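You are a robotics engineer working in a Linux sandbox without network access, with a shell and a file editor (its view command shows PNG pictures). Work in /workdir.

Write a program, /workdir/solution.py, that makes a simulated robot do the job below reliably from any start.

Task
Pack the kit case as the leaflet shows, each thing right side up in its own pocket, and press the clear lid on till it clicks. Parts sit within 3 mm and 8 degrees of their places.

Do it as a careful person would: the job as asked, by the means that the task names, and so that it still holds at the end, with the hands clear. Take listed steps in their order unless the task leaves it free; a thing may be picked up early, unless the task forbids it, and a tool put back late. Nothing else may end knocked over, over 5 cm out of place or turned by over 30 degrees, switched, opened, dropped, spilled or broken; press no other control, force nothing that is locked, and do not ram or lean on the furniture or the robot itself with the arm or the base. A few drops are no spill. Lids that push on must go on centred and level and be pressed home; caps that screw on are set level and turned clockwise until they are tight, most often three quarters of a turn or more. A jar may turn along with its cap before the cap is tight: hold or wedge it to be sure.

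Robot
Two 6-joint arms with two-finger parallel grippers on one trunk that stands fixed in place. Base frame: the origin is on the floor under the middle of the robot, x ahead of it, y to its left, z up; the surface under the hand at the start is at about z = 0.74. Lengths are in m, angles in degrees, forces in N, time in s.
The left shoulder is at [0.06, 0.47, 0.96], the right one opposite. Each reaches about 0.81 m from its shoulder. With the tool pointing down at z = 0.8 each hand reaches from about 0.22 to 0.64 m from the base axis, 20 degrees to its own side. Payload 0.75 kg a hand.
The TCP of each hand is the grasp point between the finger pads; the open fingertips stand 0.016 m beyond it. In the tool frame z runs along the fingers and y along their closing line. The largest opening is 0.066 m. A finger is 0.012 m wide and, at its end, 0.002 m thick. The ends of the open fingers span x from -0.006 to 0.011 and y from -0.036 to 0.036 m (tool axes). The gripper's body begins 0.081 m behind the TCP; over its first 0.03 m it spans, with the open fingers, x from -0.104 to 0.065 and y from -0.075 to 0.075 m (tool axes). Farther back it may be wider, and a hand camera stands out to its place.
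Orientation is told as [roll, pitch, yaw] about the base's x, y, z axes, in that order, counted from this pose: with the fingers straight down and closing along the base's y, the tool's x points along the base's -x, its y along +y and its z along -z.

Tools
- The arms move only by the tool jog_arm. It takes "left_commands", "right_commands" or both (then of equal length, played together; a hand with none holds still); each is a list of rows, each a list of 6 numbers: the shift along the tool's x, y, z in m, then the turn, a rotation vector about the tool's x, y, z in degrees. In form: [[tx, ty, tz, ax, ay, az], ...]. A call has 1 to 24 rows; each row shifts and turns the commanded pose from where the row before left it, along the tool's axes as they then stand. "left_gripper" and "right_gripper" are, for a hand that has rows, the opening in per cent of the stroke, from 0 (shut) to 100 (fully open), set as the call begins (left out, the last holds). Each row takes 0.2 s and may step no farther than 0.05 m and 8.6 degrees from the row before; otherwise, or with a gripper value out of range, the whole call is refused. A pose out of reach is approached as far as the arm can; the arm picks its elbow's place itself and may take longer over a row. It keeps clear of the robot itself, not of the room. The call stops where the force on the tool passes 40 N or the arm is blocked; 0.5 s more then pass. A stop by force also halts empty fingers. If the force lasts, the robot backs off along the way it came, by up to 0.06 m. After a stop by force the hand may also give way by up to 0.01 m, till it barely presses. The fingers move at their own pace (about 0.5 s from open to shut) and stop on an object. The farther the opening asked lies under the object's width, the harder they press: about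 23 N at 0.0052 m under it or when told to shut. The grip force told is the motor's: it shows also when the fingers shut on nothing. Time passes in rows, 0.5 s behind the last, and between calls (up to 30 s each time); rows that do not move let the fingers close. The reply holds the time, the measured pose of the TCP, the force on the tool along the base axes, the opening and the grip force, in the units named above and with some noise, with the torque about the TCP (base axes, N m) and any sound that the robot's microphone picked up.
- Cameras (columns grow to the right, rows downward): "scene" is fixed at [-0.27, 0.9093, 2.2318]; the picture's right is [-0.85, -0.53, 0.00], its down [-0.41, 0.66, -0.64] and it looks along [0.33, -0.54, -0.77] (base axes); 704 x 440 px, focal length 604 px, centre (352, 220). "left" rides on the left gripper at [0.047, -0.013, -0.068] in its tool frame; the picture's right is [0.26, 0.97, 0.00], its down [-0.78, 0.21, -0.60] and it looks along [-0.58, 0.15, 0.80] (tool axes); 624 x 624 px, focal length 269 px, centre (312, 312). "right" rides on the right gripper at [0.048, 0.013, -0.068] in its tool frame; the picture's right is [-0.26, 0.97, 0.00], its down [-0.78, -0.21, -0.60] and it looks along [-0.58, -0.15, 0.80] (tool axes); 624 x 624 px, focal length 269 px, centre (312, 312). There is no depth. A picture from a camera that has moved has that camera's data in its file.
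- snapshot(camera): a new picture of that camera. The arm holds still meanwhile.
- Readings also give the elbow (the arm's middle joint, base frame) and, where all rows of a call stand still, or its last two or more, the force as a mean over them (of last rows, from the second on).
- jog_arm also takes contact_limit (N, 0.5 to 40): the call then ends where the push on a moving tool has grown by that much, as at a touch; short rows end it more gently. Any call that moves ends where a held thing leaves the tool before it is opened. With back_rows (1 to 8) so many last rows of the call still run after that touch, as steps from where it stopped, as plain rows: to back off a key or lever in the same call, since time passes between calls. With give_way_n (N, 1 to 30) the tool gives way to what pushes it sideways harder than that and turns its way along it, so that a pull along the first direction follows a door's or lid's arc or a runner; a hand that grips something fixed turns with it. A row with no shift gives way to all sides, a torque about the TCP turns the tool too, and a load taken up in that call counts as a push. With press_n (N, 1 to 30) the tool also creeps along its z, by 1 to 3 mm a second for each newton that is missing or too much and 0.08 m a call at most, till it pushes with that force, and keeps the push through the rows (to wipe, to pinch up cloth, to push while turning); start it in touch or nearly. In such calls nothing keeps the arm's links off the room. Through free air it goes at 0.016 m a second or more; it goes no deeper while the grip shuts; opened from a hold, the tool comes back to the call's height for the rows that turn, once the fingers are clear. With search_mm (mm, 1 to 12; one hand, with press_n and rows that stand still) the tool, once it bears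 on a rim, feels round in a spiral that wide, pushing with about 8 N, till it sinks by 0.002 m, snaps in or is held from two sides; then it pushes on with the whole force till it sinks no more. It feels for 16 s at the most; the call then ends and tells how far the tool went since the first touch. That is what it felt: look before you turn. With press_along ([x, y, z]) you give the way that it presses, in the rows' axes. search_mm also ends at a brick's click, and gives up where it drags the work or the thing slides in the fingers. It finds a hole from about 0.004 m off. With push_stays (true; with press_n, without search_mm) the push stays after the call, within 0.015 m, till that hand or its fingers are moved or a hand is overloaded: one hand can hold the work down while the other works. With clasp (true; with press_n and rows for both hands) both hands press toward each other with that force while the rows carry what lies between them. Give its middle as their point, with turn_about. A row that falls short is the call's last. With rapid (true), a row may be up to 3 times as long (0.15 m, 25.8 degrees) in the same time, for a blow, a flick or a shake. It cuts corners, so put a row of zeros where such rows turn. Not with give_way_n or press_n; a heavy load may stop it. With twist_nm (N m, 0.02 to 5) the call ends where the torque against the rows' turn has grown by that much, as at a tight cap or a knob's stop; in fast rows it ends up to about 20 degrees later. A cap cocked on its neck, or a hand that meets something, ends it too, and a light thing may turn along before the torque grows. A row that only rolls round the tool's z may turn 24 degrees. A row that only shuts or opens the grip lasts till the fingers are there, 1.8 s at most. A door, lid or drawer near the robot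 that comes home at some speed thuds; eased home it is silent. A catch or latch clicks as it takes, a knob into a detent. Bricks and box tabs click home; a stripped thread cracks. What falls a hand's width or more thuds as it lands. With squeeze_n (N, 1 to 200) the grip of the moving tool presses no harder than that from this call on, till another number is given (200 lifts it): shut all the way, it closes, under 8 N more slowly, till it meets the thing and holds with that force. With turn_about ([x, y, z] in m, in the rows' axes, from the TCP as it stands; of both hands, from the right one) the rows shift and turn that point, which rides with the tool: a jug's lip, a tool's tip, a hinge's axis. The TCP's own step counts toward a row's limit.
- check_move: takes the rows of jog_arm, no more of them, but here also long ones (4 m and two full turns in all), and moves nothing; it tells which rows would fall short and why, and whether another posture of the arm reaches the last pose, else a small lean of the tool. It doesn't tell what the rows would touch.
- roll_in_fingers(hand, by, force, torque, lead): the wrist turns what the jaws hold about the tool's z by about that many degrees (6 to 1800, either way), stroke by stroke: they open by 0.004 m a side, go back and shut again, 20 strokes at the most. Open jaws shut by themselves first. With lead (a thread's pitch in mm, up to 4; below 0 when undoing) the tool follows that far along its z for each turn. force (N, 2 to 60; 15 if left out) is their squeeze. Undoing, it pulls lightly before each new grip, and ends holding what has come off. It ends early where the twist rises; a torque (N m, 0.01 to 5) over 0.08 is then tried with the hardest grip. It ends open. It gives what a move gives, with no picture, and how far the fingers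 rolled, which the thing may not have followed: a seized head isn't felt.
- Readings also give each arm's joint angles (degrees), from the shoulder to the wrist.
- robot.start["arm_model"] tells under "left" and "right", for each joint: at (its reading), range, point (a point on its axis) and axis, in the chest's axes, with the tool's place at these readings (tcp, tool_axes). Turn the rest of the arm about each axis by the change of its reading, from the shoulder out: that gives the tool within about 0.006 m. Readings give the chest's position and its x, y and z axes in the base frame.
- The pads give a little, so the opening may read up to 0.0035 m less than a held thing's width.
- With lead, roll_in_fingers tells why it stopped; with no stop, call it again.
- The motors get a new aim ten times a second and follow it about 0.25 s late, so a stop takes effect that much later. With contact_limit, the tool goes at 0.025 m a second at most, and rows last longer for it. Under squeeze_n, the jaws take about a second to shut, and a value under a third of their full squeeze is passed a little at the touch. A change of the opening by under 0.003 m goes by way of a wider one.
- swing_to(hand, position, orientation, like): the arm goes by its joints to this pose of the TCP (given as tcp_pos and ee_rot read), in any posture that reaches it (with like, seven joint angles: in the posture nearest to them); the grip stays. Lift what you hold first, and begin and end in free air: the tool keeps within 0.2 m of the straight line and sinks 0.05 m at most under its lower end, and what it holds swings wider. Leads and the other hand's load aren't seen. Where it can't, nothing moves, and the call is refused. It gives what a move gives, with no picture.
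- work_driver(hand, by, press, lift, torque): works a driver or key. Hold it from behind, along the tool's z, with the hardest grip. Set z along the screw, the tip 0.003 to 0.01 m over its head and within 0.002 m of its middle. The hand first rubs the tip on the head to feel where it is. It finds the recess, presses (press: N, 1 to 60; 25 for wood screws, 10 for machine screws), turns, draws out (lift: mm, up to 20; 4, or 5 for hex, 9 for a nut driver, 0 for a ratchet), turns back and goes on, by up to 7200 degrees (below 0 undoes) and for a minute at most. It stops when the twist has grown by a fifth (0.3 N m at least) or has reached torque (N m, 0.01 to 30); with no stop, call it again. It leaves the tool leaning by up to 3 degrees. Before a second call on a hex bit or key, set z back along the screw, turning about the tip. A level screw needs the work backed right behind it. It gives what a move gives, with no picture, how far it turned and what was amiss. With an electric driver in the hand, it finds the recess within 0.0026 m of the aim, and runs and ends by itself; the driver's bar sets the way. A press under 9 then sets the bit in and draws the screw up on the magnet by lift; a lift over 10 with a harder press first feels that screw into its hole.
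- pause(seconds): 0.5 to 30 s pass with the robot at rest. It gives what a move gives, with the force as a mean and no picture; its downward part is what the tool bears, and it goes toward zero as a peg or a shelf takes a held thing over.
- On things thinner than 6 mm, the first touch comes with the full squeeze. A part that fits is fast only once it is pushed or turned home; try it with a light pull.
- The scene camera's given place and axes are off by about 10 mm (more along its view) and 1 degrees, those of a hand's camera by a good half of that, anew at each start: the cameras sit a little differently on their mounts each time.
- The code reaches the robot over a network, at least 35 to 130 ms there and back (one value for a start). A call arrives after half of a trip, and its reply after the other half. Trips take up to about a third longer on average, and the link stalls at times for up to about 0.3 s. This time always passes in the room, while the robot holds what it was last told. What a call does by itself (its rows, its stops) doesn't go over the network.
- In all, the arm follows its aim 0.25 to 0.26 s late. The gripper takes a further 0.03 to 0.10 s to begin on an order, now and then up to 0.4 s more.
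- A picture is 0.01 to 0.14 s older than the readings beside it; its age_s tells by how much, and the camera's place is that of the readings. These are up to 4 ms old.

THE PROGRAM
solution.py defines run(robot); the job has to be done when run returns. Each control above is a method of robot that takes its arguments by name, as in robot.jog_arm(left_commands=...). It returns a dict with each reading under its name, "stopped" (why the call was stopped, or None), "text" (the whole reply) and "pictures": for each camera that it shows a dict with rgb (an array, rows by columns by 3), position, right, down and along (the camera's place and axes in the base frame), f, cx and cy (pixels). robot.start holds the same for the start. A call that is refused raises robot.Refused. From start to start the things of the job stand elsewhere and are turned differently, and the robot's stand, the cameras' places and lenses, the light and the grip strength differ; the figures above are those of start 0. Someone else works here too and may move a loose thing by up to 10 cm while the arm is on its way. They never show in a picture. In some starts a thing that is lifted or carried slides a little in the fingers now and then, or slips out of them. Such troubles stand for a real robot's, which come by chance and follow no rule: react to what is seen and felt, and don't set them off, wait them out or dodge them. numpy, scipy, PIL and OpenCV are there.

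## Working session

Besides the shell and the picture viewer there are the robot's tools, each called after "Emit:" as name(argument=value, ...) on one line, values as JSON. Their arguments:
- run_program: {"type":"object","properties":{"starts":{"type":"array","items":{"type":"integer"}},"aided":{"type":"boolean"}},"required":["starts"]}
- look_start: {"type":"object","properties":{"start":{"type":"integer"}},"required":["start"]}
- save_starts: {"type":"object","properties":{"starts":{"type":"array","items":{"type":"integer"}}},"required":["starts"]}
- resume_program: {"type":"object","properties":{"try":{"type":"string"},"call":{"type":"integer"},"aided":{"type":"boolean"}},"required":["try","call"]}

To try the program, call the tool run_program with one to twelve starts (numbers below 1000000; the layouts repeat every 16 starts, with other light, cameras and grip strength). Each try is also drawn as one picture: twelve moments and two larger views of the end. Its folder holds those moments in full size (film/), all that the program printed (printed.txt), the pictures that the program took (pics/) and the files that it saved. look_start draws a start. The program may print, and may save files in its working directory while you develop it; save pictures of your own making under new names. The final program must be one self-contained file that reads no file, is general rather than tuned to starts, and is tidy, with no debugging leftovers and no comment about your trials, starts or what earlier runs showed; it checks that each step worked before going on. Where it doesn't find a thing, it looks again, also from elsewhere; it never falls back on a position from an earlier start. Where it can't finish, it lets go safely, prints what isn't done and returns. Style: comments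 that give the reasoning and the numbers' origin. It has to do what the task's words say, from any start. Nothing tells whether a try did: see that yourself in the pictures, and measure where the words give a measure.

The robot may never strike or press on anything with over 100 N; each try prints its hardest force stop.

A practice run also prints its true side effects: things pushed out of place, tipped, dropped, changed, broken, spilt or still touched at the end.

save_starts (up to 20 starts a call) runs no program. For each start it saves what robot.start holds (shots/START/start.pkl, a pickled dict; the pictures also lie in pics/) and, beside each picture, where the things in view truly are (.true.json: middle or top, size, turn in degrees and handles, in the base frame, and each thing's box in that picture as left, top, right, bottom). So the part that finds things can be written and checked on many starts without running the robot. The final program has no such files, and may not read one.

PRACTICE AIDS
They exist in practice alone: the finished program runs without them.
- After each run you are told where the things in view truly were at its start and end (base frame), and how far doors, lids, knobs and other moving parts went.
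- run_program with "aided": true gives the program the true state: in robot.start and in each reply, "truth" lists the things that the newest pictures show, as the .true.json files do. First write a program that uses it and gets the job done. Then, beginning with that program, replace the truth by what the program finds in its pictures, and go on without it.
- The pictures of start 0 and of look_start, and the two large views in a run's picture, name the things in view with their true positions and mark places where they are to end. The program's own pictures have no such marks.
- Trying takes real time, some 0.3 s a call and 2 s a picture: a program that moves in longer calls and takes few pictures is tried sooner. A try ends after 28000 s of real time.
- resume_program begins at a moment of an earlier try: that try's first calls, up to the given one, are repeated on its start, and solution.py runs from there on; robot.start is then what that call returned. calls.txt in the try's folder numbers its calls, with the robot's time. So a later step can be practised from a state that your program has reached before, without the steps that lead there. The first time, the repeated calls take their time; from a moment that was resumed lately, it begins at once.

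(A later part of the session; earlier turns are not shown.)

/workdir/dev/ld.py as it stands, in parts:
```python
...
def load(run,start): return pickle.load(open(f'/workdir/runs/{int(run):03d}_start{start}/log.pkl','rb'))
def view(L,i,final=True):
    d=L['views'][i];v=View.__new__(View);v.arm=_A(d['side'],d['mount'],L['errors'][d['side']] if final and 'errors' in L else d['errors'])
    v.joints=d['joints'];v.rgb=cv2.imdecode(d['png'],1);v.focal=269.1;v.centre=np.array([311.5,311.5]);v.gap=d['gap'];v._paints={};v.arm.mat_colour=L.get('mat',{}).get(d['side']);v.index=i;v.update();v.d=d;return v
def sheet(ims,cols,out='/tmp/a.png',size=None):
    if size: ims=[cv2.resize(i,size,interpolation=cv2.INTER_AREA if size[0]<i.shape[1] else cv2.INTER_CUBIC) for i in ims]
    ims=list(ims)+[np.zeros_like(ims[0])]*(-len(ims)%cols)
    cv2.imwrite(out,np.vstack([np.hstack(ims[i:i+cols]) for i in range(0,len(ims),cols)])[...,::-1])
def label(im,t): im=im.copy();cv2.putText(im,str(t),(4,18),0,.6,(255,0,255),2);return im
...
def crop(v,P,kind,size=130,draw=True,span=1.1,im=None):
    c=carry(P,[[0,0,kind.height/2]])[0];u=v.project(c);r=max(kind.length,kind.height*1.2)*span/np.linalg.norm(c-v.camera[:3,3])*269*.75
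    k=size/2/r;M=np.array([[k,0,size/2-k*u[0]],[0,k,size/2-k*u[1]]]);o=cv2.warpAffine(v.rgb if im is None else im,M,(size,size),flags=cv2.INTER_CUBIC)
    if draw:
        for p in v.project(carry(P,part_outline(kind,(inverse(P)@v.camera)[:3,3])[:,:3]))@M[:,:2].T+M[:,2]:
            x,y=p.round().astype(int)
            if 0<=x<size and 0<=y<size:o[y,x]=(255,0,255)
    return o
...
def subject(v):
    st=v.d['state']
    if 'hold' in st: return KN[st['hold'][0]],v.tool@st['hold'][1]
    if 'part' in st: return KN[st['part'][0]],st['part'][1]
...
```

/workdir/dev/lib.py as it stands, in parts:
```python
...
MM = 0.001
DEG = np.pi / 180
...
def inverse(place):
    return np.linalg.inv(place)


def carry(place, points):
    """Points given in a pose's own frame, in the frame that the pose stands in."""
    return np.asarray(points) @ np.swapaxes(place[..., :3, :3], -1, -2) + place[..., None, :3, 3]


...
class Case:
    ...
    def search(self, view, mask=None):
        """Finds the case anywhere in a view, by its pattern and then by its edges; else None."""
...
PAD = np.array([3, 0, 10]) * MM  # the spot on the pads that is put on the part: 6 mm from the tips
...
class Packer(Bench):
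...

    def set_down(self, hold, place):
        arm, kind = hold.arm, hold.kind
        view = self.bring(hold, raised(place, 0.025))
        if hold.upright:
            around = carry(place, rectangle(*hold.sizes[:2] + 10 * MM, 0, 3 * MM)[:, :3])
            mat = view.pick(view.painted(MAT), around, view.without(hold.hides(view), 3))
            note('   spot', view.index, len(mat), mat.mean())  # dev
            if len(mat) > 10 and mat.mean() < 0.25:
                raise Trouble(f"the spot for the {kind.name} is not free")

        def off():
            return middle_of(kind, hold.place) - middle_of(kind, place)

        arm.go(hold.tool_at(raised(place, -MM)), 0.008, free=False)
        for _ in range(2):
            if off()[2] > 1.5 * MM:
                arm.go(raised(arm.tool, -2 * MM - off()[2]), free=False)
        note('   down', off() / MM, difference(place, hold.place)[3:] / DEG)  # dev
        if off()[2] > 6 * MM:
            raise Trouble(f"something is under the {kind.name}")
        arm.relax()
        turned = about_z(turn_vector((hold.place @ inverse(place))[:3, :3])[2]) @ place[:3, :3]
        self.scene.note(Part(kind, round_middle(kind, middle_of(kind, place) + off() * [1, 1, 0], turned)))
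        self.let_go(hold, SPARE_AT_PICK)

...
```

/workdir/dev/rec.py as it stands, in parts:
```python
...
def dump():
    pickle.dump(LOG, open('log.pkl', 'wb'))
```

```bash
cd /workdir; show(){ grep -nE "DROP|fallen|TROUBLE|stock \[\(|tilt|DONE|pocket .*True" runs/027_start$1/notes.txt | cut -c1-200; }; show 55 | tail -n 22; echo; show 58 | tail -n 50 | cut -c1-190
```

```text
282:   fallen knob [228, 229, 230, 231] [526.0 -124.0 750.0] [525.9 -126.6 761.6] lean 91.24 coarse 0.46 close 0.29 top [0.7 0.2 0.8] merit 0.26 other 0.20
283:   fallen knob [232, 233, 234, 235] [430.0 -654.0 750.0] [435.4 -651.4 746.5] lean 91.58 coarse 0.38 close 0.27 top [0.4 0.1 0.9] merit 0.27 other 0.20
284:TROUBLE no knob is in sight
286:   stock [('knob', 1)]
287:   fallen knob [252, 253, 254, 255] [424.0 -14.0 774.0] [413.1 -12.1 765.8] lean 69.62 coarse 0.58 close 0.36 top [0.1 0.0 0.2] merit 0.29 other 0.28
288:   fallen knob [256, 257, 258, 259] [320.0 -16.0 774.0] [324.8 -19.2 770.4] lean 50.74 coarse 0.45 close 0.36 top [0.2 0.0 0.0] merit 0.18 other 0.10
289:   fallen knob [260, 261, 262, 263] [526.0 -132.0 766.0] [522.5 -123.2 770.7] lean 93.54 coarse 0.52 close 0.28 top [0.9 0.2 0.6] merit 0.27 other 0.19
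290:   fallen knob [264, 265, 266, 267] [430.0 -654.0 750.0] [435.7 -651.7 751.7] lean 87.90 coarse 0.39 close 0.30 top [0.8 0.4 0.0] merit 0.22 other 0.20
291:TROUBLE no knob is in sight
293:   stock [('knob', 1)]
294:   fallen knob [284, 285, 286, 287] [424.0 -14.0 774.0] [413.2 -11.9 762.3] lean 64.52 coarse 0.55 close 0.33 top [0.1 0.0 0.1] merit 0.25 other 0.24
295:   fallen knob [288, 289, 290, 291] [318.0 -16.0 766.0] [325.4 -17.9 771.4] lean 43.00 coarse 0.47 close 0.35 top [0.1 0.1 0.0] merit 0.18 other 0.17
296:   fallen knob [292, 293, 294, 295] [430.0 -654.0 750.0] [425.0 -650.6 744.0] lean 88.02 coarse 0.36 close 0.29 top [0.5 0.3 1.0] merit 0.29 other 0.22
297:   fallen knob [296, 297, 298, 299] [528.0 -126.0 758.0] [524.3 -126.1 764.8] lean 146.92 coarse 0.53 close 0.32 top [] merit 0.27 other 0.23
298:TROUBLE no knob is in sight
300:   stock [('knob', 1)]
301:   fallen knob [316, 317, 318, 319] [398.0 -16.0 774.0] [407.5 -12.6 765.3] lean 22.18 coarse 0.53 close 0.37 top [0.2 0.1 0.2] merit 0.24 other 0.20
302:   fallen knob [320, 321, 322, 323] [384.0 350.0 806.0] [373.0 360.4 801.6] lean 124.04 coarse 0.24 close 0.23 top [] merit 0.20 other 0.15
303:   fallen knob [324, 325, 326, 327] [526.0 -126.0 758.0] [527.6 -124.6 765.3] lean 154.79 coarse 0.54 close 0.35 top [] merit 0.30 other 0.25
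304:   fallen knob [328, 329, 330, 331] [430.0 -654.0 750.0] [423.4 -661.5 742.1] lean 96.76 coarse 0.38 close 0.18 top [0.4 0.3 0.9] merit 0.18 other 0.17
305:TROUBLE no knob is in sight
308:    p.pack(); p.rest(); note('DONE', p.arms['left'].reply['time'], p.arms['right'].reply['time'])

362:tenting leg left tilt -5 lean 0 cost 1.33  [419.2 120.5] t 1409.50
380:tenting leg left tilt -10 lean 0 cost 2.08  [360.8 299.8] t 1440.20
401:tenting leg left tilt -15 lean 0 cost 3.50  [307.8 327.5] t 1467.40
406:DROP tenting leg [335.9 304.2 821.5] 31.90
407:TROUBLE dropped on purpose
409:   pocket ball seat True 0.54 0.54 0.60 0.60 [-0.2 0.5 0.6]
411:   pocket tenting leg True 0.48 0.51 0.79 0.83 [-0.7 2.0 0.9]
412:   stock [('tenting leg', 1)]
413:   fallen tenting leg [359, 360, 361, 362] [376.0 386.0 750.0] [389.1 387.3 737.3] lean 69.26 coarse 0.47 close 0.21 top [1.0 0.5] merit 0.21 other 0.20
414:   fallen tenting leg [363, 364, 365, 366] [364.0 366.0 806.0] [374.8 382.7 802.9] lean 88.84 coarse 0.39 close 0.19 top [0.5 0.5] merit 0.17 other 0.16
415:   fallen tenting leg [367, 368, 369, 370] [356.0 384.0 750.0] [351.8 384.0 739.3] lean 88.84 coarse 0.45 close 0.26 top [1.0 0.5] merit 0.26 other 0.25
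417:   fallen tenting leg [371, 372, 373, 374] [188.0 324.0 750.0] [177.2 320.1 744.7] lean 79.58 coarse 0.32 close 0.21 top [1.0 1.0] merit 0.21 other 0.20
418:TROUBLE no tenting leg is in sight
420:   pocket ball seat True 0.46 0.45 0.61 0.62 [-0.7 0.9 2.2]
422:   stock [('tenting leg', 1)]
423:   fallen tenting leg [391, 392, 393, 394] [372.0 386.0 750.0] [378.3 385.1 741.0] lean 79.19 coarse 0.42 close 0.17 top [1.0 0.5] merit 0.17 other 0.17
425:TROUBLE the left arm did not get to its place
427:   pocket cable tin True 0.50 0.63 0.46 0.62 [-0.2 1.2 -2.1]
429:   pocket tenting leg True 0.54 0.57 0.64 0.68 [-1.5 1.1 1.9]
430:   stock [('tenting leg', 1)]
431:   fallen tenting leg [413, 414, 415, 416] [432.0 386.0 750.0] [443.5 386.1 738.0] lean 78.30 coarse 0.49 close 0.23 top [0.9 0.6] merit 0.23 other 0.21
432:   fallen tenting leg [417, 418, 419, 420] [472.0 388.0 750.0] [487.1 389.8 738.1] lean 90.61 coarse 0.45 close 0.20 top [1.0 0.5] merit 0.20 other 0.20
433:   fallen tenting leg [421, 422, 423, 424] [392.0 386.0 750.0] [381.9 384.3 743.0] lean 72.99 coarse 0.43 close 0.20 top [0.8 0.5] merit 0.20 other 0.18
434:   fallen tenting leg [425, 426, 427, 428] [334.0 384.0 750.0] [348.4 386.6 747.2] lean 5.62 coarse 0.45 close 0.21 top [0.6 0.4] merit 0.21 other 0.21
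435:TROUBLE no tenting leg is in sight
439:   pocket tenting leg True 0.50 0.53 0.72 0.76 [-2.3 1.1 1.6]
440:   stock [('ball seat', 1)]
441:   fallen ball seat [445, 446, 447, 448] [190.0 322.0 750.0] [178.0 338.2 752.9] lean 73.75 coarse 0.34 close 0.30 top [] merit 0.26 other 0.21
442:   fallen ball seat [449, 450, 451, 452] [308.0 384.0 750.0] [298.8 383.6 738.1] lean 90.59 coarse 0.34 close 0.21 top [0.5 0.4 0.4] merit 0.19 other 0.16
443:   fallen ball seat [453, 454, 455, 456] [396.0 386.0 750.0] [396.8 385.0 752.0] lean 87.58 coarse 0.34 close 0.16 top [0.9 0.4 1.0] merit 0.16 other 0.14
444:   fallen ball seat [457, 458, 459, 460] [412.0 386.0 750.0] [431.0 388.5 756.1] lean 89.25 coarse 0.36 close 0.25 top [0.9 0.4 1.0] merit 0.25 other 0.17
445:TROUBLE no ball seat is in sight
448:   stock [('tenting leg', 1)]
449:   fallen tenting leg [477, 478, 479, 480] [454.0 388.0 750.0] [454.0 389.8 738.9] lean 93.74 coarse 0.42 close 0.19 top [1.0 0.6] merit 0.19 other 0.19
450:   fallen tenting leg [481, 482, 483, 484] [328.0 314.0 758.0] [313.8 318.3 747.7] lean 88.20 coarse 0.77 close 0.62 top [] merit 0.53 other 0.29
451:   righting 14.00 0.08 0.77 11.65 to lean 90.00 tilt 10.00 span 16.00
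452:tenting leg left tilt 12 lean 88 cost 12.50 relay [327.6 308.4] t 2061.90
457:   righting 14.00 0.00 0.91 11.65 to lean 90.00 tilt 9.63 span 16.00
460:   righting 14.00 1.60 0.54 0.00 to lean 0.00 tilt 40.00 span 16.00
461:tenting leg left tilt -50 lean 90 cost 2.14 relay [381.6 48.3] t 2089.30
466:   righting 14.00 0.00 0.54 0.00 to lean 0.00 tilt 39.80 span 16.00
470:   pocket ball seat True 0.54 0.54 0.68 0.68 [0.3 0.3 0.0]
473:tenting leg left tilt 20 lean 0 cost 4.12  [269.3 211.5] t 2163.30
534:TROUBLE the tenting leg does not go in
536:   pocket ball seat True 0.46 0.47 0.65 0.64 [-0.2 0.5 0.4]
538:   stock [('tenting leg', 1)]
544:tenting leg right tilt 0 lean 0 cost 1.12  [279.1 -2.7] t 2322.20
565:   pocket tenting leg True 0.51 0.57 0.73 0.79 [1.8 1.0 1.9]
567:lid right tilt 0 lean 0 cost 0.68  [533.0 -412.9] t 2399.40
585:DONE 2409.00 2440.80
```

```bash
cd /workdir; grep -nE "DROP|TROUBLE|stock \[\(|tilt|fallen" runs/027_start55/notes.txt | cut -c1-200 | grep -A8 "^[0-9]*:knob" | head -16;  sed -n 473,535p runs/027_start58/notes.txt | cut -c1-130 | head -36; grep -nE "DROP|fallen|TROUBLE|stock \[\(|tilt|DONE" runs/027_start61/notes.txt | cut -c1-150 | grep -v "merit 0.[012]" | head -70
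```

```text
213:knob left tilt 5 lean 0 cost 4.57 relay [385.4 317.9] t 462.00
221:knob right tilt -10 lean 0 cost 1.30  [299.2 60.2] t 483.10
240:knob left tilt 5 lean 0 cost 4.33 relay [490.3 286.0] t 515.00
245:DROP knob [302.4 60.1 809.5] 21.91
246:TROUBLE dropped on purpose
248:   stock [('knob', 1)]
249:   fallen knob [156, 157, 158, 159] [424.0 -16.0 774.0] [415.0 -12.0 764.6] lean 88.38 coarse 0.60 close 0.40 top [0.2 0.0 0.3] merit 0.33 other 0.28
250:   fallen knob [160, 161, 162, 163] [500.0 -4.0 774.0] [504.1 -7.8 765.7] lean 23.69 coarse 0.55 close 0.29 top [0.2 0.0 0.0] merit 0.20 other 0.18
251:TROUBLE no knob is in sight
254:   stock [('knob', 1)]
255:   fallen knob [180, 181, 182, 183] [424.0 -14.0 774.0] [412.9 -11.8 762.8] lean 50.03 coarse 0.57 close 0.37 top [0.1 0.0 0.1] merit 0.27 other 0.25
tenting leg left tilt 20 lean 0 cost 4.12  [269.3 211.5] t 2163.30
   sight 511 30 0.62 [0.5 -0.5 -0.2] [0.0 0.0 -0.0]
   sight 512 59 0.66 [-0.2 0.0 0.7] [0.0 0.0 0.0]
   off [-0.2 0.0 -1.3] held 513 16 0.56 [0.2 0.4 0.0] [-0.1 0.0 0.0] gap 14.50
   move 3.68 False J [-60.9 58.3 50.0 -11.8 52.2 -144.3]
   hand 514 16 0.96 [-0.0 -0.0 0.1 0.3] | 0.97 [-0.1 0.0 -0.1 0.6] gap 14.50
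   case 514 34 0.54 [0.0 0.1 -0.0] [0.0 0.0 0.1]
   hand 515 16 0.86 [0.2 0.1 0.0 0.1] | 0.87 [0.3 0.3 -1.5 0.7] gap 14.50
   case 515 51 0.55 [0.0 -0.1 -0.5] [0.1 0.0 -0.0]
   line [-1.7 -0.3 0.0] 7.87
   line [-1.0 0.7 0.0] 8.58
   line [1.3 0.2 0.0] 11.77
   sink [0.8 0.2 -7.2] [10.1, -18.5, -2.7] inside 6.00
   hand 516 9 0.99 [0.1 0.0 0.0 0.1] | 0.99 [0.1 0.0 0.2 0.1] gap 14.50
   ATTEMPT tenting leg 0 -1 3.60
   hand 517 16 0.98 [0.2 0.0 0.0 0.0] | 0.98 [0.2 0.0 0.0 0.0] gap 14.50
   case 517 18 0.62 [0.0 -0.2 0.0] [-0.0 0.0 0.0]
   line [-0.2 0.4 0.0] 2.75
   sink [0.3 0.4 -2.5] [-5.9, 10.3, -1.8] inside 6.00
   bear 0 [0.9 -0.2 -7.6] [-10.6, 18.6, 2.4]
   hand 518 9 1.00 [0.1 0.0 0.0 0.1] | 1.00 [0.2 0.0 0.1 0.1] gap 14.50
   ATTEMPT tenting leg 1 0 3.61
   hand 519 16 0.87 [0.1 -0.0 0.0 0.2] | 0.87 [0.1 -0.0 -0.1 0.2] gap 14.50
   case 519 23 0.77 [-0.0 0.3 -0.0] [0.0 0.0 0.0]
   line [0.7 0.6 0.0] 6.64
   line [-0.5 -0.7 0.0] 7.50
   line [-0.2 0.8 0.0] 5.98
   sink [1.9 0.4 1.4] [1.5, -1.5, -0.4] inside 6.00
   bear 0 [2.3 0.2 0.2] [1.0, -3.2, 7.2]
   bear 1 [2.1 0.1 0.3] [3.1, -3.4, 7.8]
   bear 2 [0.7 0.3 -1.9] [-10.3, 18.3, 2.8]
   bear 3 [0.4 0.6 -5.1] [-8.1, 14.0, 4.8]
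   hand 520 16 0.99 [0.0 -0.0 0.1 0.3] | 0.99 [-0.0 -0.0 0.1 0.4] gap 14.50
   case 520 19 0.56 [0.0 -1.3 0.1] [-0.0 -0.0 -0.5]
   line [-2.2 -4.2 0.0] 4.03
   line [0.0 0.9 0.0] 6.48
6:knob right tilt -45 lean 0 cost 7.84 relay [626.7 -13.6] t 138.30
14:red switch box right tilt 25 lean 0 cost 4.09  [389.7 -299.9] t 183.60
19:DROP red switch box [474.9 -137.6 826.7] 44.07
20:TROUBLE dropped on purpose
23:   stock [('red switch box', 1)]
24:   fallen red switch box [62, 63, 64, 65] [468.0 -150.0 782.0] [494.2 -148.4 774.0] lean 0.30 coarse 0.88 close 0.88 top [1.0 0.0 1.0] merit 0.88 o
25:red switch box right tilt -25 lean 0 cost 3.75  [494.2 -148.5] t 291.10
42:brown switch box right tilt -5 lean 0 cost 1.82  [313.4 -556.2] t 319.90
59:blue switch box right tilt 0 lean 0 cost 11.26  [618.1 -181.9] t 343.50
78:cable tin right tilt -25 lean 0 cost 2.44  [328.7 134.6] t 372.20
83:DROP cable tin [353.4 110.3 798.7] 0.40
84:TROUBLE dropped on purpose
89:   stock [('brown switch box', 1)]
90:   fallen brown switch box [106, 107, 108, 109] [528.0 -88.0 774.0] [528.5 -113.5 761.7] lean 0.96 coarse 0.64 close 0.59 top [0.9 0.0 1.0] merit 0
91:cable tin right tilt -20 lean 0 cost 1.90  [356.9 96.6] t 472.40
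110:ball seat left tilt -25 lean 0 cost 3.52  [451.0 245.4] t 503.60
129:ball left tilt -30 lean 0 cost 3.73  [719.7 282.2] t 533.50
131:TROUBLE the ball is not as it was
134:ball left tilt -25 lean 0 cost 3.09  [707.0 287.7] t 587.70
153:controller pack right tilt 0 lean 0 cost 0.97  [370.1 -452.5] t 627.90
171:controller pack right tilt 0 lean 0 cost 1.74  [387.6 -520.1] t 652.60
190:lube pot left tilt -5 lean 0 cost 3.91 relay [437.3 105.6] t 678.70
192:TROUBLE the lube pot is not as it was
195:lube pot right tilt -15 lean 0 cost 1.41  [342.9 92.6] t 736.40
214:screw vial right tilt 0 lean 0 cost 0.62  [290.8 36.9] t 770.20
232:knob right tilt 0 lean 0 cost 0.30  [301.9 -28.6] t 791.40
250:knob left tilt -15 lean 0 cost 4.19 relay [519.7 83.4] t 810.80
259:knob right tilt 5 lean 0 cost 0.55  [301.6 -0.8] t 834.90
279:TROUBLE the knob does not seem to sit in its pocket
284:tenting leg left tilt -10 lean 0 cost 0.64  [381.6 51.6] t 915.00
289:DROP tenting leg [396.0 23.5 819.0] 30.58
290:TROUBLE dropped on purpose
295:   stock [('tenting leg', 1)]
296:   fallen tenting leg [250, 251, 252, 253] [382.0 62.0 750.0] [382.8 50.8 748.1] lean 90.86 coarse 0.72 close 0.52 top [1.0 0.1] merit 0.52 other 
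297:   righting 14.00 2.73 0.49 0.00 to lean 0.00 tilt 40.00 span 16.00
298:tenting leg left tilt -51 lean 91 cost 3.22 relay [382.9 33.8] t 1022.40
302:   righting 14.00 0.00 0.56 0.00 to lean 0.00 tilt 40.82 span 16.00
308:tenting leg left tilt -5 lean 0 cost 0.76  [316.5 251.3] t 1099.40
339:tenting leg left tilt -10 lean 0 cost 2.15  [360.7 327.7] t 1151.00
357:tenting leg left tilt -25 lean 0 cost 3.44  [622.2 120.8] t 1173.00
374:tenting leg left tilt -30 lean 0 cost 4.37  [600.3 63.1] t 1196.60
398:lid right tilt 0 lean 0 cost 0.53  [584.6 -476.7] t 1272.60
403:DROP lid [470.6 -141.1 841.0] 0.38
404:TROUBLE dropped on purpose
421:   stock [('red switch box', 1), ('blue switch box', 1), ('brown switch box', 1), ('controller pack', 2), ('cable tin', 1), ('ball', 1), ('ball se
422:   fallen red switch box [339, 340, 341, 342] [526.0 0.0 774.0] [526.0 -28.3 761.6] lean 0.56 coarse 0.58 close 0.54 top [0.3 0.0 1.0] merit 0.54 
423:   fallen blue switch box [343, 344, 345, 346] [528.0 -226.0 766.0] [529.4 -197.8 761.1] lean 0.67 coarse 0.74 close 0.58 top [0.6 0.0 1.0] merit 
424:   fallen brown switch box [347, 348, 349, 350] [398.0 -188.0 806.0] [406.6 -210.5 788.7] lean 4.68 coarse 0.20 close 0.26 top [0.0 0.0 0.5] merit
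425:   fallen brown switch box [351, 352, 353, 354] [578.0 -724.0 790.0] [589.5 -729.2 783.2] lean 89.71 coarse 0.22 close 0.23 top [0.1 0.0 0.9] meri
426:   fallen brown switch box [355, 356, 357, 358] [578.0 -726.0 774.0] [588.7 -728.9 760.7] lean 95.10 coarse 0.27 close 0.33 top [0.0 0.0 1.0] meri
427:   fallen brown switch box [359, 360, 361, 362] [328.0 -646.0 750.0] [341.7 -643.9 738.0] lean 2.59 coarse 0.19 close 0.16 top [0.0 0.0 1.0] merit
428:   fallen controller pack [363, 364, 365, 366] [454.0 -210.0 766.0] [456.1 -196.7 755.6] lean 88.30 coarse 0.53 close 0.31 top [0.2 0.0 0.0] merit
429:   fallen controller pack [367, 368, 369, 370] [478.0 -224.0 766.0] [468.0 -218.7 761.6] lean 179.44 coarse 0.78 close 0.64 top [] merit 0.54 othe
430:   fallen controller pack [371, 372, 373, 374] [524.0 -32.0 782.0] [536.4 -29.5 782.9] lean 0.68 coarse 0.32 close 0.24 top [0.3 0.0 0.0] merit 0.
431:   fallen controller pack [375, 376, 377, 378] [474.0 -180.0 758.0] [470.9 -180.1 769.6] lean 89.49 coarse 0.40 close 0.23 top [1.0 0.0 0.0] merit
433:   fallen ball seat [399, 400, 401, 402] [504.0 -54.0 750.0] [486.4 -48.6 749.3] lean 92.12 coarse 0.51 close 0.36 top [1.0 0.4 1.0] merit 0.36 ot
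434:   fallen ball seat [403, 404, 405, 406] [498.0 -90.0 750.0] [488.0 -78.8 744.8] lean 97.48 coarse 0.56 close 0.33 top [1.0 0.8 1.0] merit 0.33 ot
435:   fallen ball seat [407, 408, 409, 410] [494.0 -152.0 750.0] [480.3 -175.1 743.4] lean 89.24 coarse 0.54 close 0.31 top [1.0 0.6 1.0] merit 0.31 
439:   fallen tenting leg [435, 436, 437, 438] [484.0 -36.0 750.0] [479.6 -46.9 751.0] lean 85.27 coarse 0.49 close 0.35 top [1.0 0.5] merit 0.35 othe
440:   fallen tenting leg [439, 440, 441, 442] [486.0 -88.0 758.0] [468.9 -87.1 747.6] lean 85.37 coarse 0.50 close 0.34 top [1.0 0.6] merit 0.34 othe
446:TROUBLE no red switch box is in reach
465:   stock [('red switch box', 1), ('blue switch box', 1), ('brown switch box', 1), ('controller pack', 2), ('cable tin', 1), ('ball', 1), ('ball se
466:   fallen red switch box [479, 480, 481, 482] [460.0 -52.0 774.0] [458.4 -78.4 763.5] lean 8.42 coarse 0.64 close 0.65 top [1.0 0.0 1.0] merit 0.6
467:   fallen blue switch box [483, 484, 485, 486] [456.0 -278.0 774.0] [450.2 -249.0 764.4] lean 2.70 coarse 0.64 close 0.40 top [0.6 0.0 1.0] merit 
468:   fallen blue switch box [487, 488, 489, 490] [460.0 -258.0 774.0] [450.3 -248.3 765.5] lean 6.52 coarse 0.70 close 0.36 top [0.5 0.0 1.0] merit 
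469:   fallen brown switch box [491, 492, 493, 494] [456.0 -136.0 774.0] [455.0 -163.2 761.9] lean 1.53 coarse 0.66 close 0.39 top [0.5 0.0 1.0] merit
470:   fallen brown switch box [495, 496, 497, 498] [332.0 -228.0 790.0] [321.9 -249.6 791.6] lean 92.96 coarse 0.28 close 0.20 top [0.0 0.0 1.0] meri
471:   fallen brown switch box [499, 500, 501, 502] [584.0 -738.0 798.0] [571.1 -759.2 793.1] lean 94.26 coarse 0.21 close 0.27 top [0.0 0.0 1.0] meri
472:   fallen brown switch box [503, 504, 505, 506] [332.0 -234.0 790.0] [316.3 -207.4 794.0] lean 86.72 coarse 0.24 close 0.15 top [0.0 0.0 1.0] meri
473:   fallen controller pack [507, 508, 509, 510] [386.0 -226.0 774.0] [394.5 -224.0 761.7] lean 179.41 coarse 0.66 close 0.61 top [] merit 0.52 othe
```

```bash
cd /workdir/dev; cat > t45.py <<'E'
from ld import *
L=load(27,54);ims=[]
for i in (41,42,43,45,47,64):
    v=view(L,i);k,P=subject(v);print(i,v.d['tag'],np.round(carry(inverse(v.d['state']['hold'][1]),[PAD])/MM,1),[ (t['centre'],t.get('tilt')) for t in v.d['state']['truth'] if t['name'].startswith('red')])
    ims.append(label(crop(v,P,k,400,span=.8),i))
sheet(ims,3)
for m in L['moves']:
    if m['by']=='set_down': print(np.round(np.array([m['q0'],m['want'],m['got'],m['bias']])/DEG,1),m['force']);break
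E
python t45.py
```

```text
41 bring [[-15.5   0.1  15. ]] [([0.511, 0.018, 0.813], 3)]
42 enter [[-15.6   0.1  15.6]] [([0.513, 0.016, 0.777], 0)]
43 enter [[-13.1  -0.7  14.3]] [([0.513, 0.02, 0.78], 5)]
45 enter [[-9.5 -1.7 11.2]] [([0.513, 0.024, 0.774], 1)]
47 enter [[-7.  -2.1 11.8]] [([0.513, 0.028, 0.774], 1)]
64 bring [[-7.4 -1.9 12.2]] [([0.637, -0.058, 0.775], 1)]
[[ 37.5  58.8  56.4 -11.9  24.4   9.8]
 [ 37.5  61.9  56.1 -12.8  21.4  10.6]
 [ 37.5  61.8  55.4 -12.6  21.6  10.4]
 [ -0.   -0.1  -0.2   0.1   0.1  -0.2]] [11.3, 7.9, -1.7]
```

View /tmp/a.png

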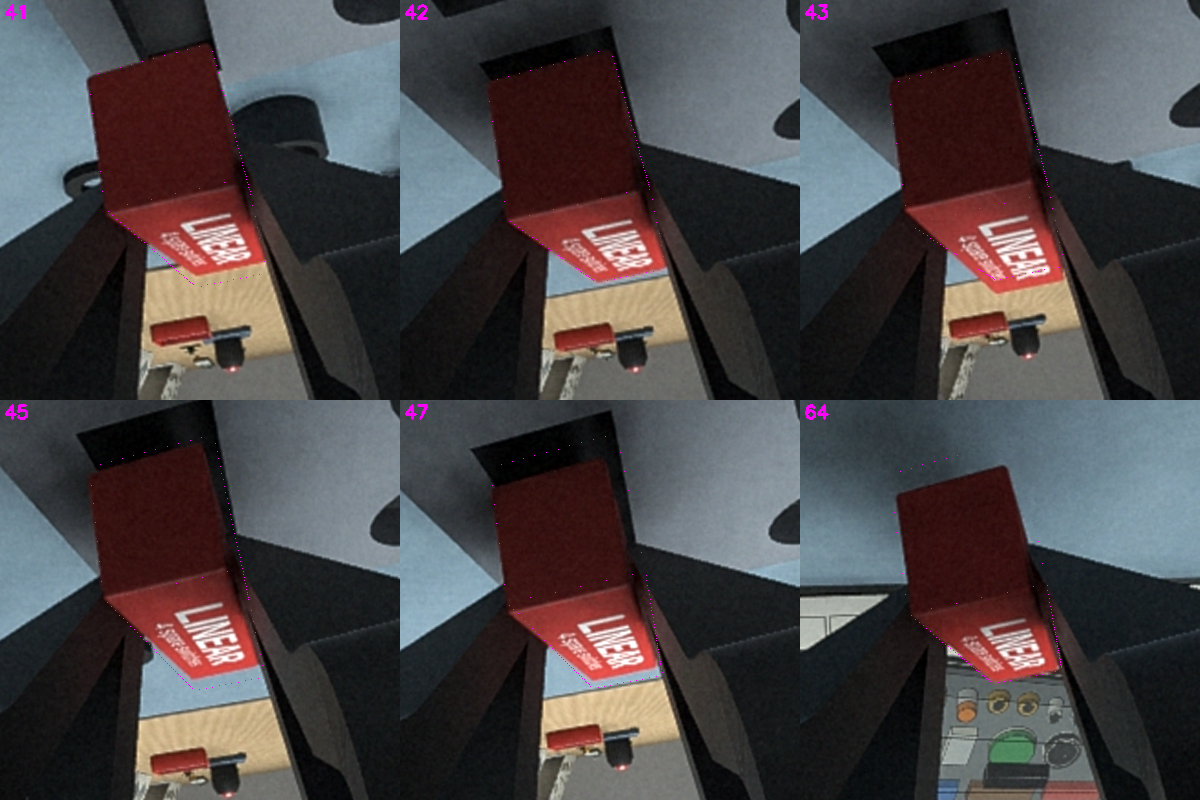

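```bash
cd /workdir; sed -n 403,450p runs/027_start61/notes.txt | grep -E "lid|find_case|pocket" | cut -c1-200; cd dev; cat > t45.py <<'E'
from ld import *
import re
l=[l for l in open('../runs/027_start61/notes.txt') if 'fallen lid' in l][0];idx=eval(re.search(r'\[[\d, ]+\]',l)[0])
L=load(27,61);print(idx,[t for t in L['views'][idx[0]]['state']['truth'] if 'lid' in t['name'] or 'case' in t['name']])
sheet([label(view(L,i).rgb,i) for i in idx],4,size=(380,380))
pickle.dump(dict(L,views={i:L['views'][i] for i in range(320,460)}),open('/tmp/lid61.pkl','wb'))
E
python t45.py
```

```text
DROP lid [470.6 -141.1 841.0] 0.38
find_case 165 0.35
find_case again 2 165 0.35
   pocket red switch box False 0.10 0.10 0.41 0.42 [0.2 -1.3 -1.2]
   pocket brown switch box False 0.00 0.00 0.29 0.41 [-1.3 -6.2 1.6]
   pocket blue switch box False 0.01 0.01 0.87 0.87 [-1.3 0.7 0.3]
   pocket cable tin False 0.20 0.13 0.29 0.25 [1.1 -1.7 9.1]
   pocket ball seat False 0.04 0.03 0.27 0.22 [-0.0 0.5 6.5]
   pocket ball False 0.04 0.09 0.16 0.27 [-1.9 0.2 6.6]
   pocket controller pack False 0.05 0.05 0.53 0.53 [-1.2 -0.7 0.5]
   pocket controller pack False 0.19 0.19 0.87 0.88 [-1.0 0.4 1.0]
   pocket lube pot False 0.00 0.00 0.60 0.49 [0.0 0.6 5.1]
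   pocket screw vial False 0.02 0.02 0.60 0.76 [2.4 2.6 0.7]
   pocket tenting leg False -0.01 -0.01 0.48 0.48 [-0.8 0.2 1.8]
   pocket tenting leg False 0.01 0.01 0.11 0.12 [-0.5 -0.2 3.5]
   pocket tenting leg False 0.00 0.00 0.01 0.01 [-0.2 -0.1 3.9]
   pocket tenting leg False 0.04 0.04 0.23 0.29 [-0.2 -0.2 -1.9]
   stock [('red switch box', 1), ('blue switch box', 1), ('brown switch box', 1), ('controller pack', 2), ('cable tin', 1), ('ball', 1), ('ball seat', 1), ('lube pot', 1), ('tenting leg', 3), ('lid', 
   fallen lid [447, 448, 449, 450] [484.0 -34.0 726.2] [476.7 -66.2 722.8] lean 4.01 coarse 0.21 close 0.16 top [0.6 0.2] merit 0.12 other 0
   fallen lid [451, 452, 453, 454] [438.0 -154.0 758.2] [412.4 -120.9 759.4] lean 5.16 coarse 0.29 close 0.15 top [0.6 0.5] merit 0.14 other 0
   fallen lid [455, 456, 457, 458] [458.0 -128.0 830.2] [456.2 -154.1 818.3] lean 1.86 coarse 0.12 close 0.09 top [0.2 0.2] merit 0.06 other 0
   fallen lid [459, 460, 461, 462] [484.0 -36.0 726.2] [478.7 -64.9 725.9] lean 0.22 coarse 0.16 close 0.12 top [0.6 0.2] merit 0.12 other 0
find_case 95 0.05
find_case again 0 95 0.05
   pocket red switch box False 0.00 0.00 0.00 0.00 [0.0 0.0 4.0]
   pocket brown switch box False 0.00 0.00 0.00 0.00 [0.0 0.0 4.0]
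[447, 448, 449, 450] [{'name': 'kit case', 'centre': [0.395, -0.167, 0.751], 'size': [0.268, 0.178, 0.022], 'yaw': -92.0, 'tilt': 0, 'foot_top_z': [0.74, 0.762]}]
```

View /tmp/a.png

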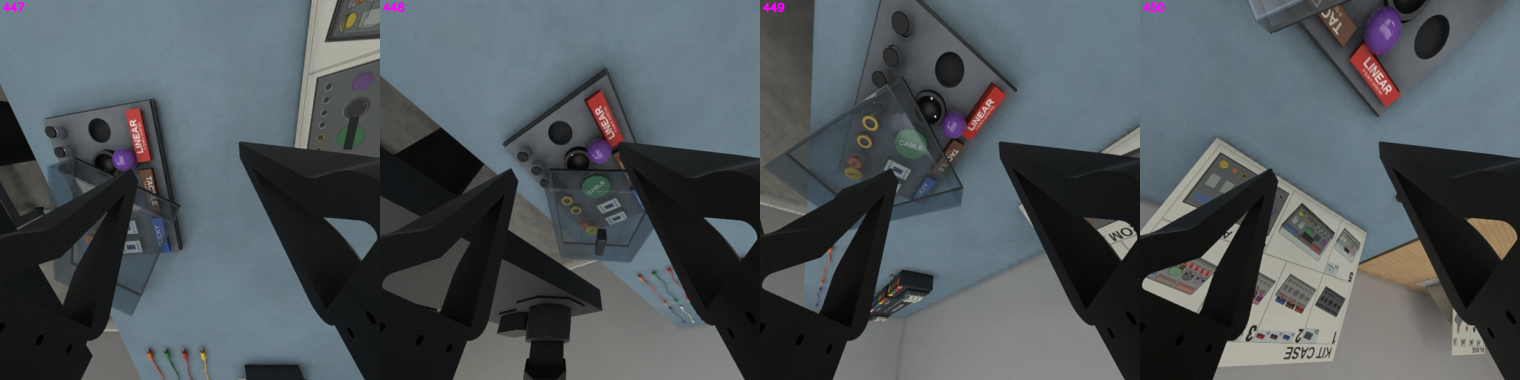

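```bash
cd /workdir/dev; cat > t45b.py <<'E'
from ld import *
L=pickle.load(open('/tmp/lid61.pkl','rb'))
idx=[i for i in range(320,339) if L['views'][i]['tag']=='survey'];print(idx)
for i in (322,330,338,345,380,400,420,447): print(i,L['views'][i]['tag'],[(t['name'],t['centre'],t['yaw'],t['tilt']) for t in L['views'][i]['state']['truth'] if 'lid' in t['name'] or 'case' in t['name']])
sheet([label(view(L,i).rgb,i) for i in idx],6,out='/tmp/b.png',size=(260,260))
E
python t45b.py
```

```text
[323, 324, 325, 326, 327, 328, 329, 330, 331, 332, 333, 334, 335, 336, 337, 338]
322 take [('kit case', [0.468, -0.12, 0.751], -90.0, 0)]
330 survey [('kit case', [0.468, -0.12, 0.751], -90.0, 0)]
338 survey [('kit case', [0.468, -0.12, 0.751], -90.0, 0)]
345 look_round [('kit case', [0.468, -0.12, 0.751], -90.0, 0)]
380 look_round [('kit case', [0.406, -0.169, 0.751], -96.0, 0)]
400 look_round [('kit case', [0.406, -0.169, 0.751], -96.0, 0)]
420 look_round [('kit case', [0.395, -0.167, 0.751], -92.0, 0)]
447 look_round [('kit case', [0.395, -0.167, 0.751], -92.0, 0)]
```

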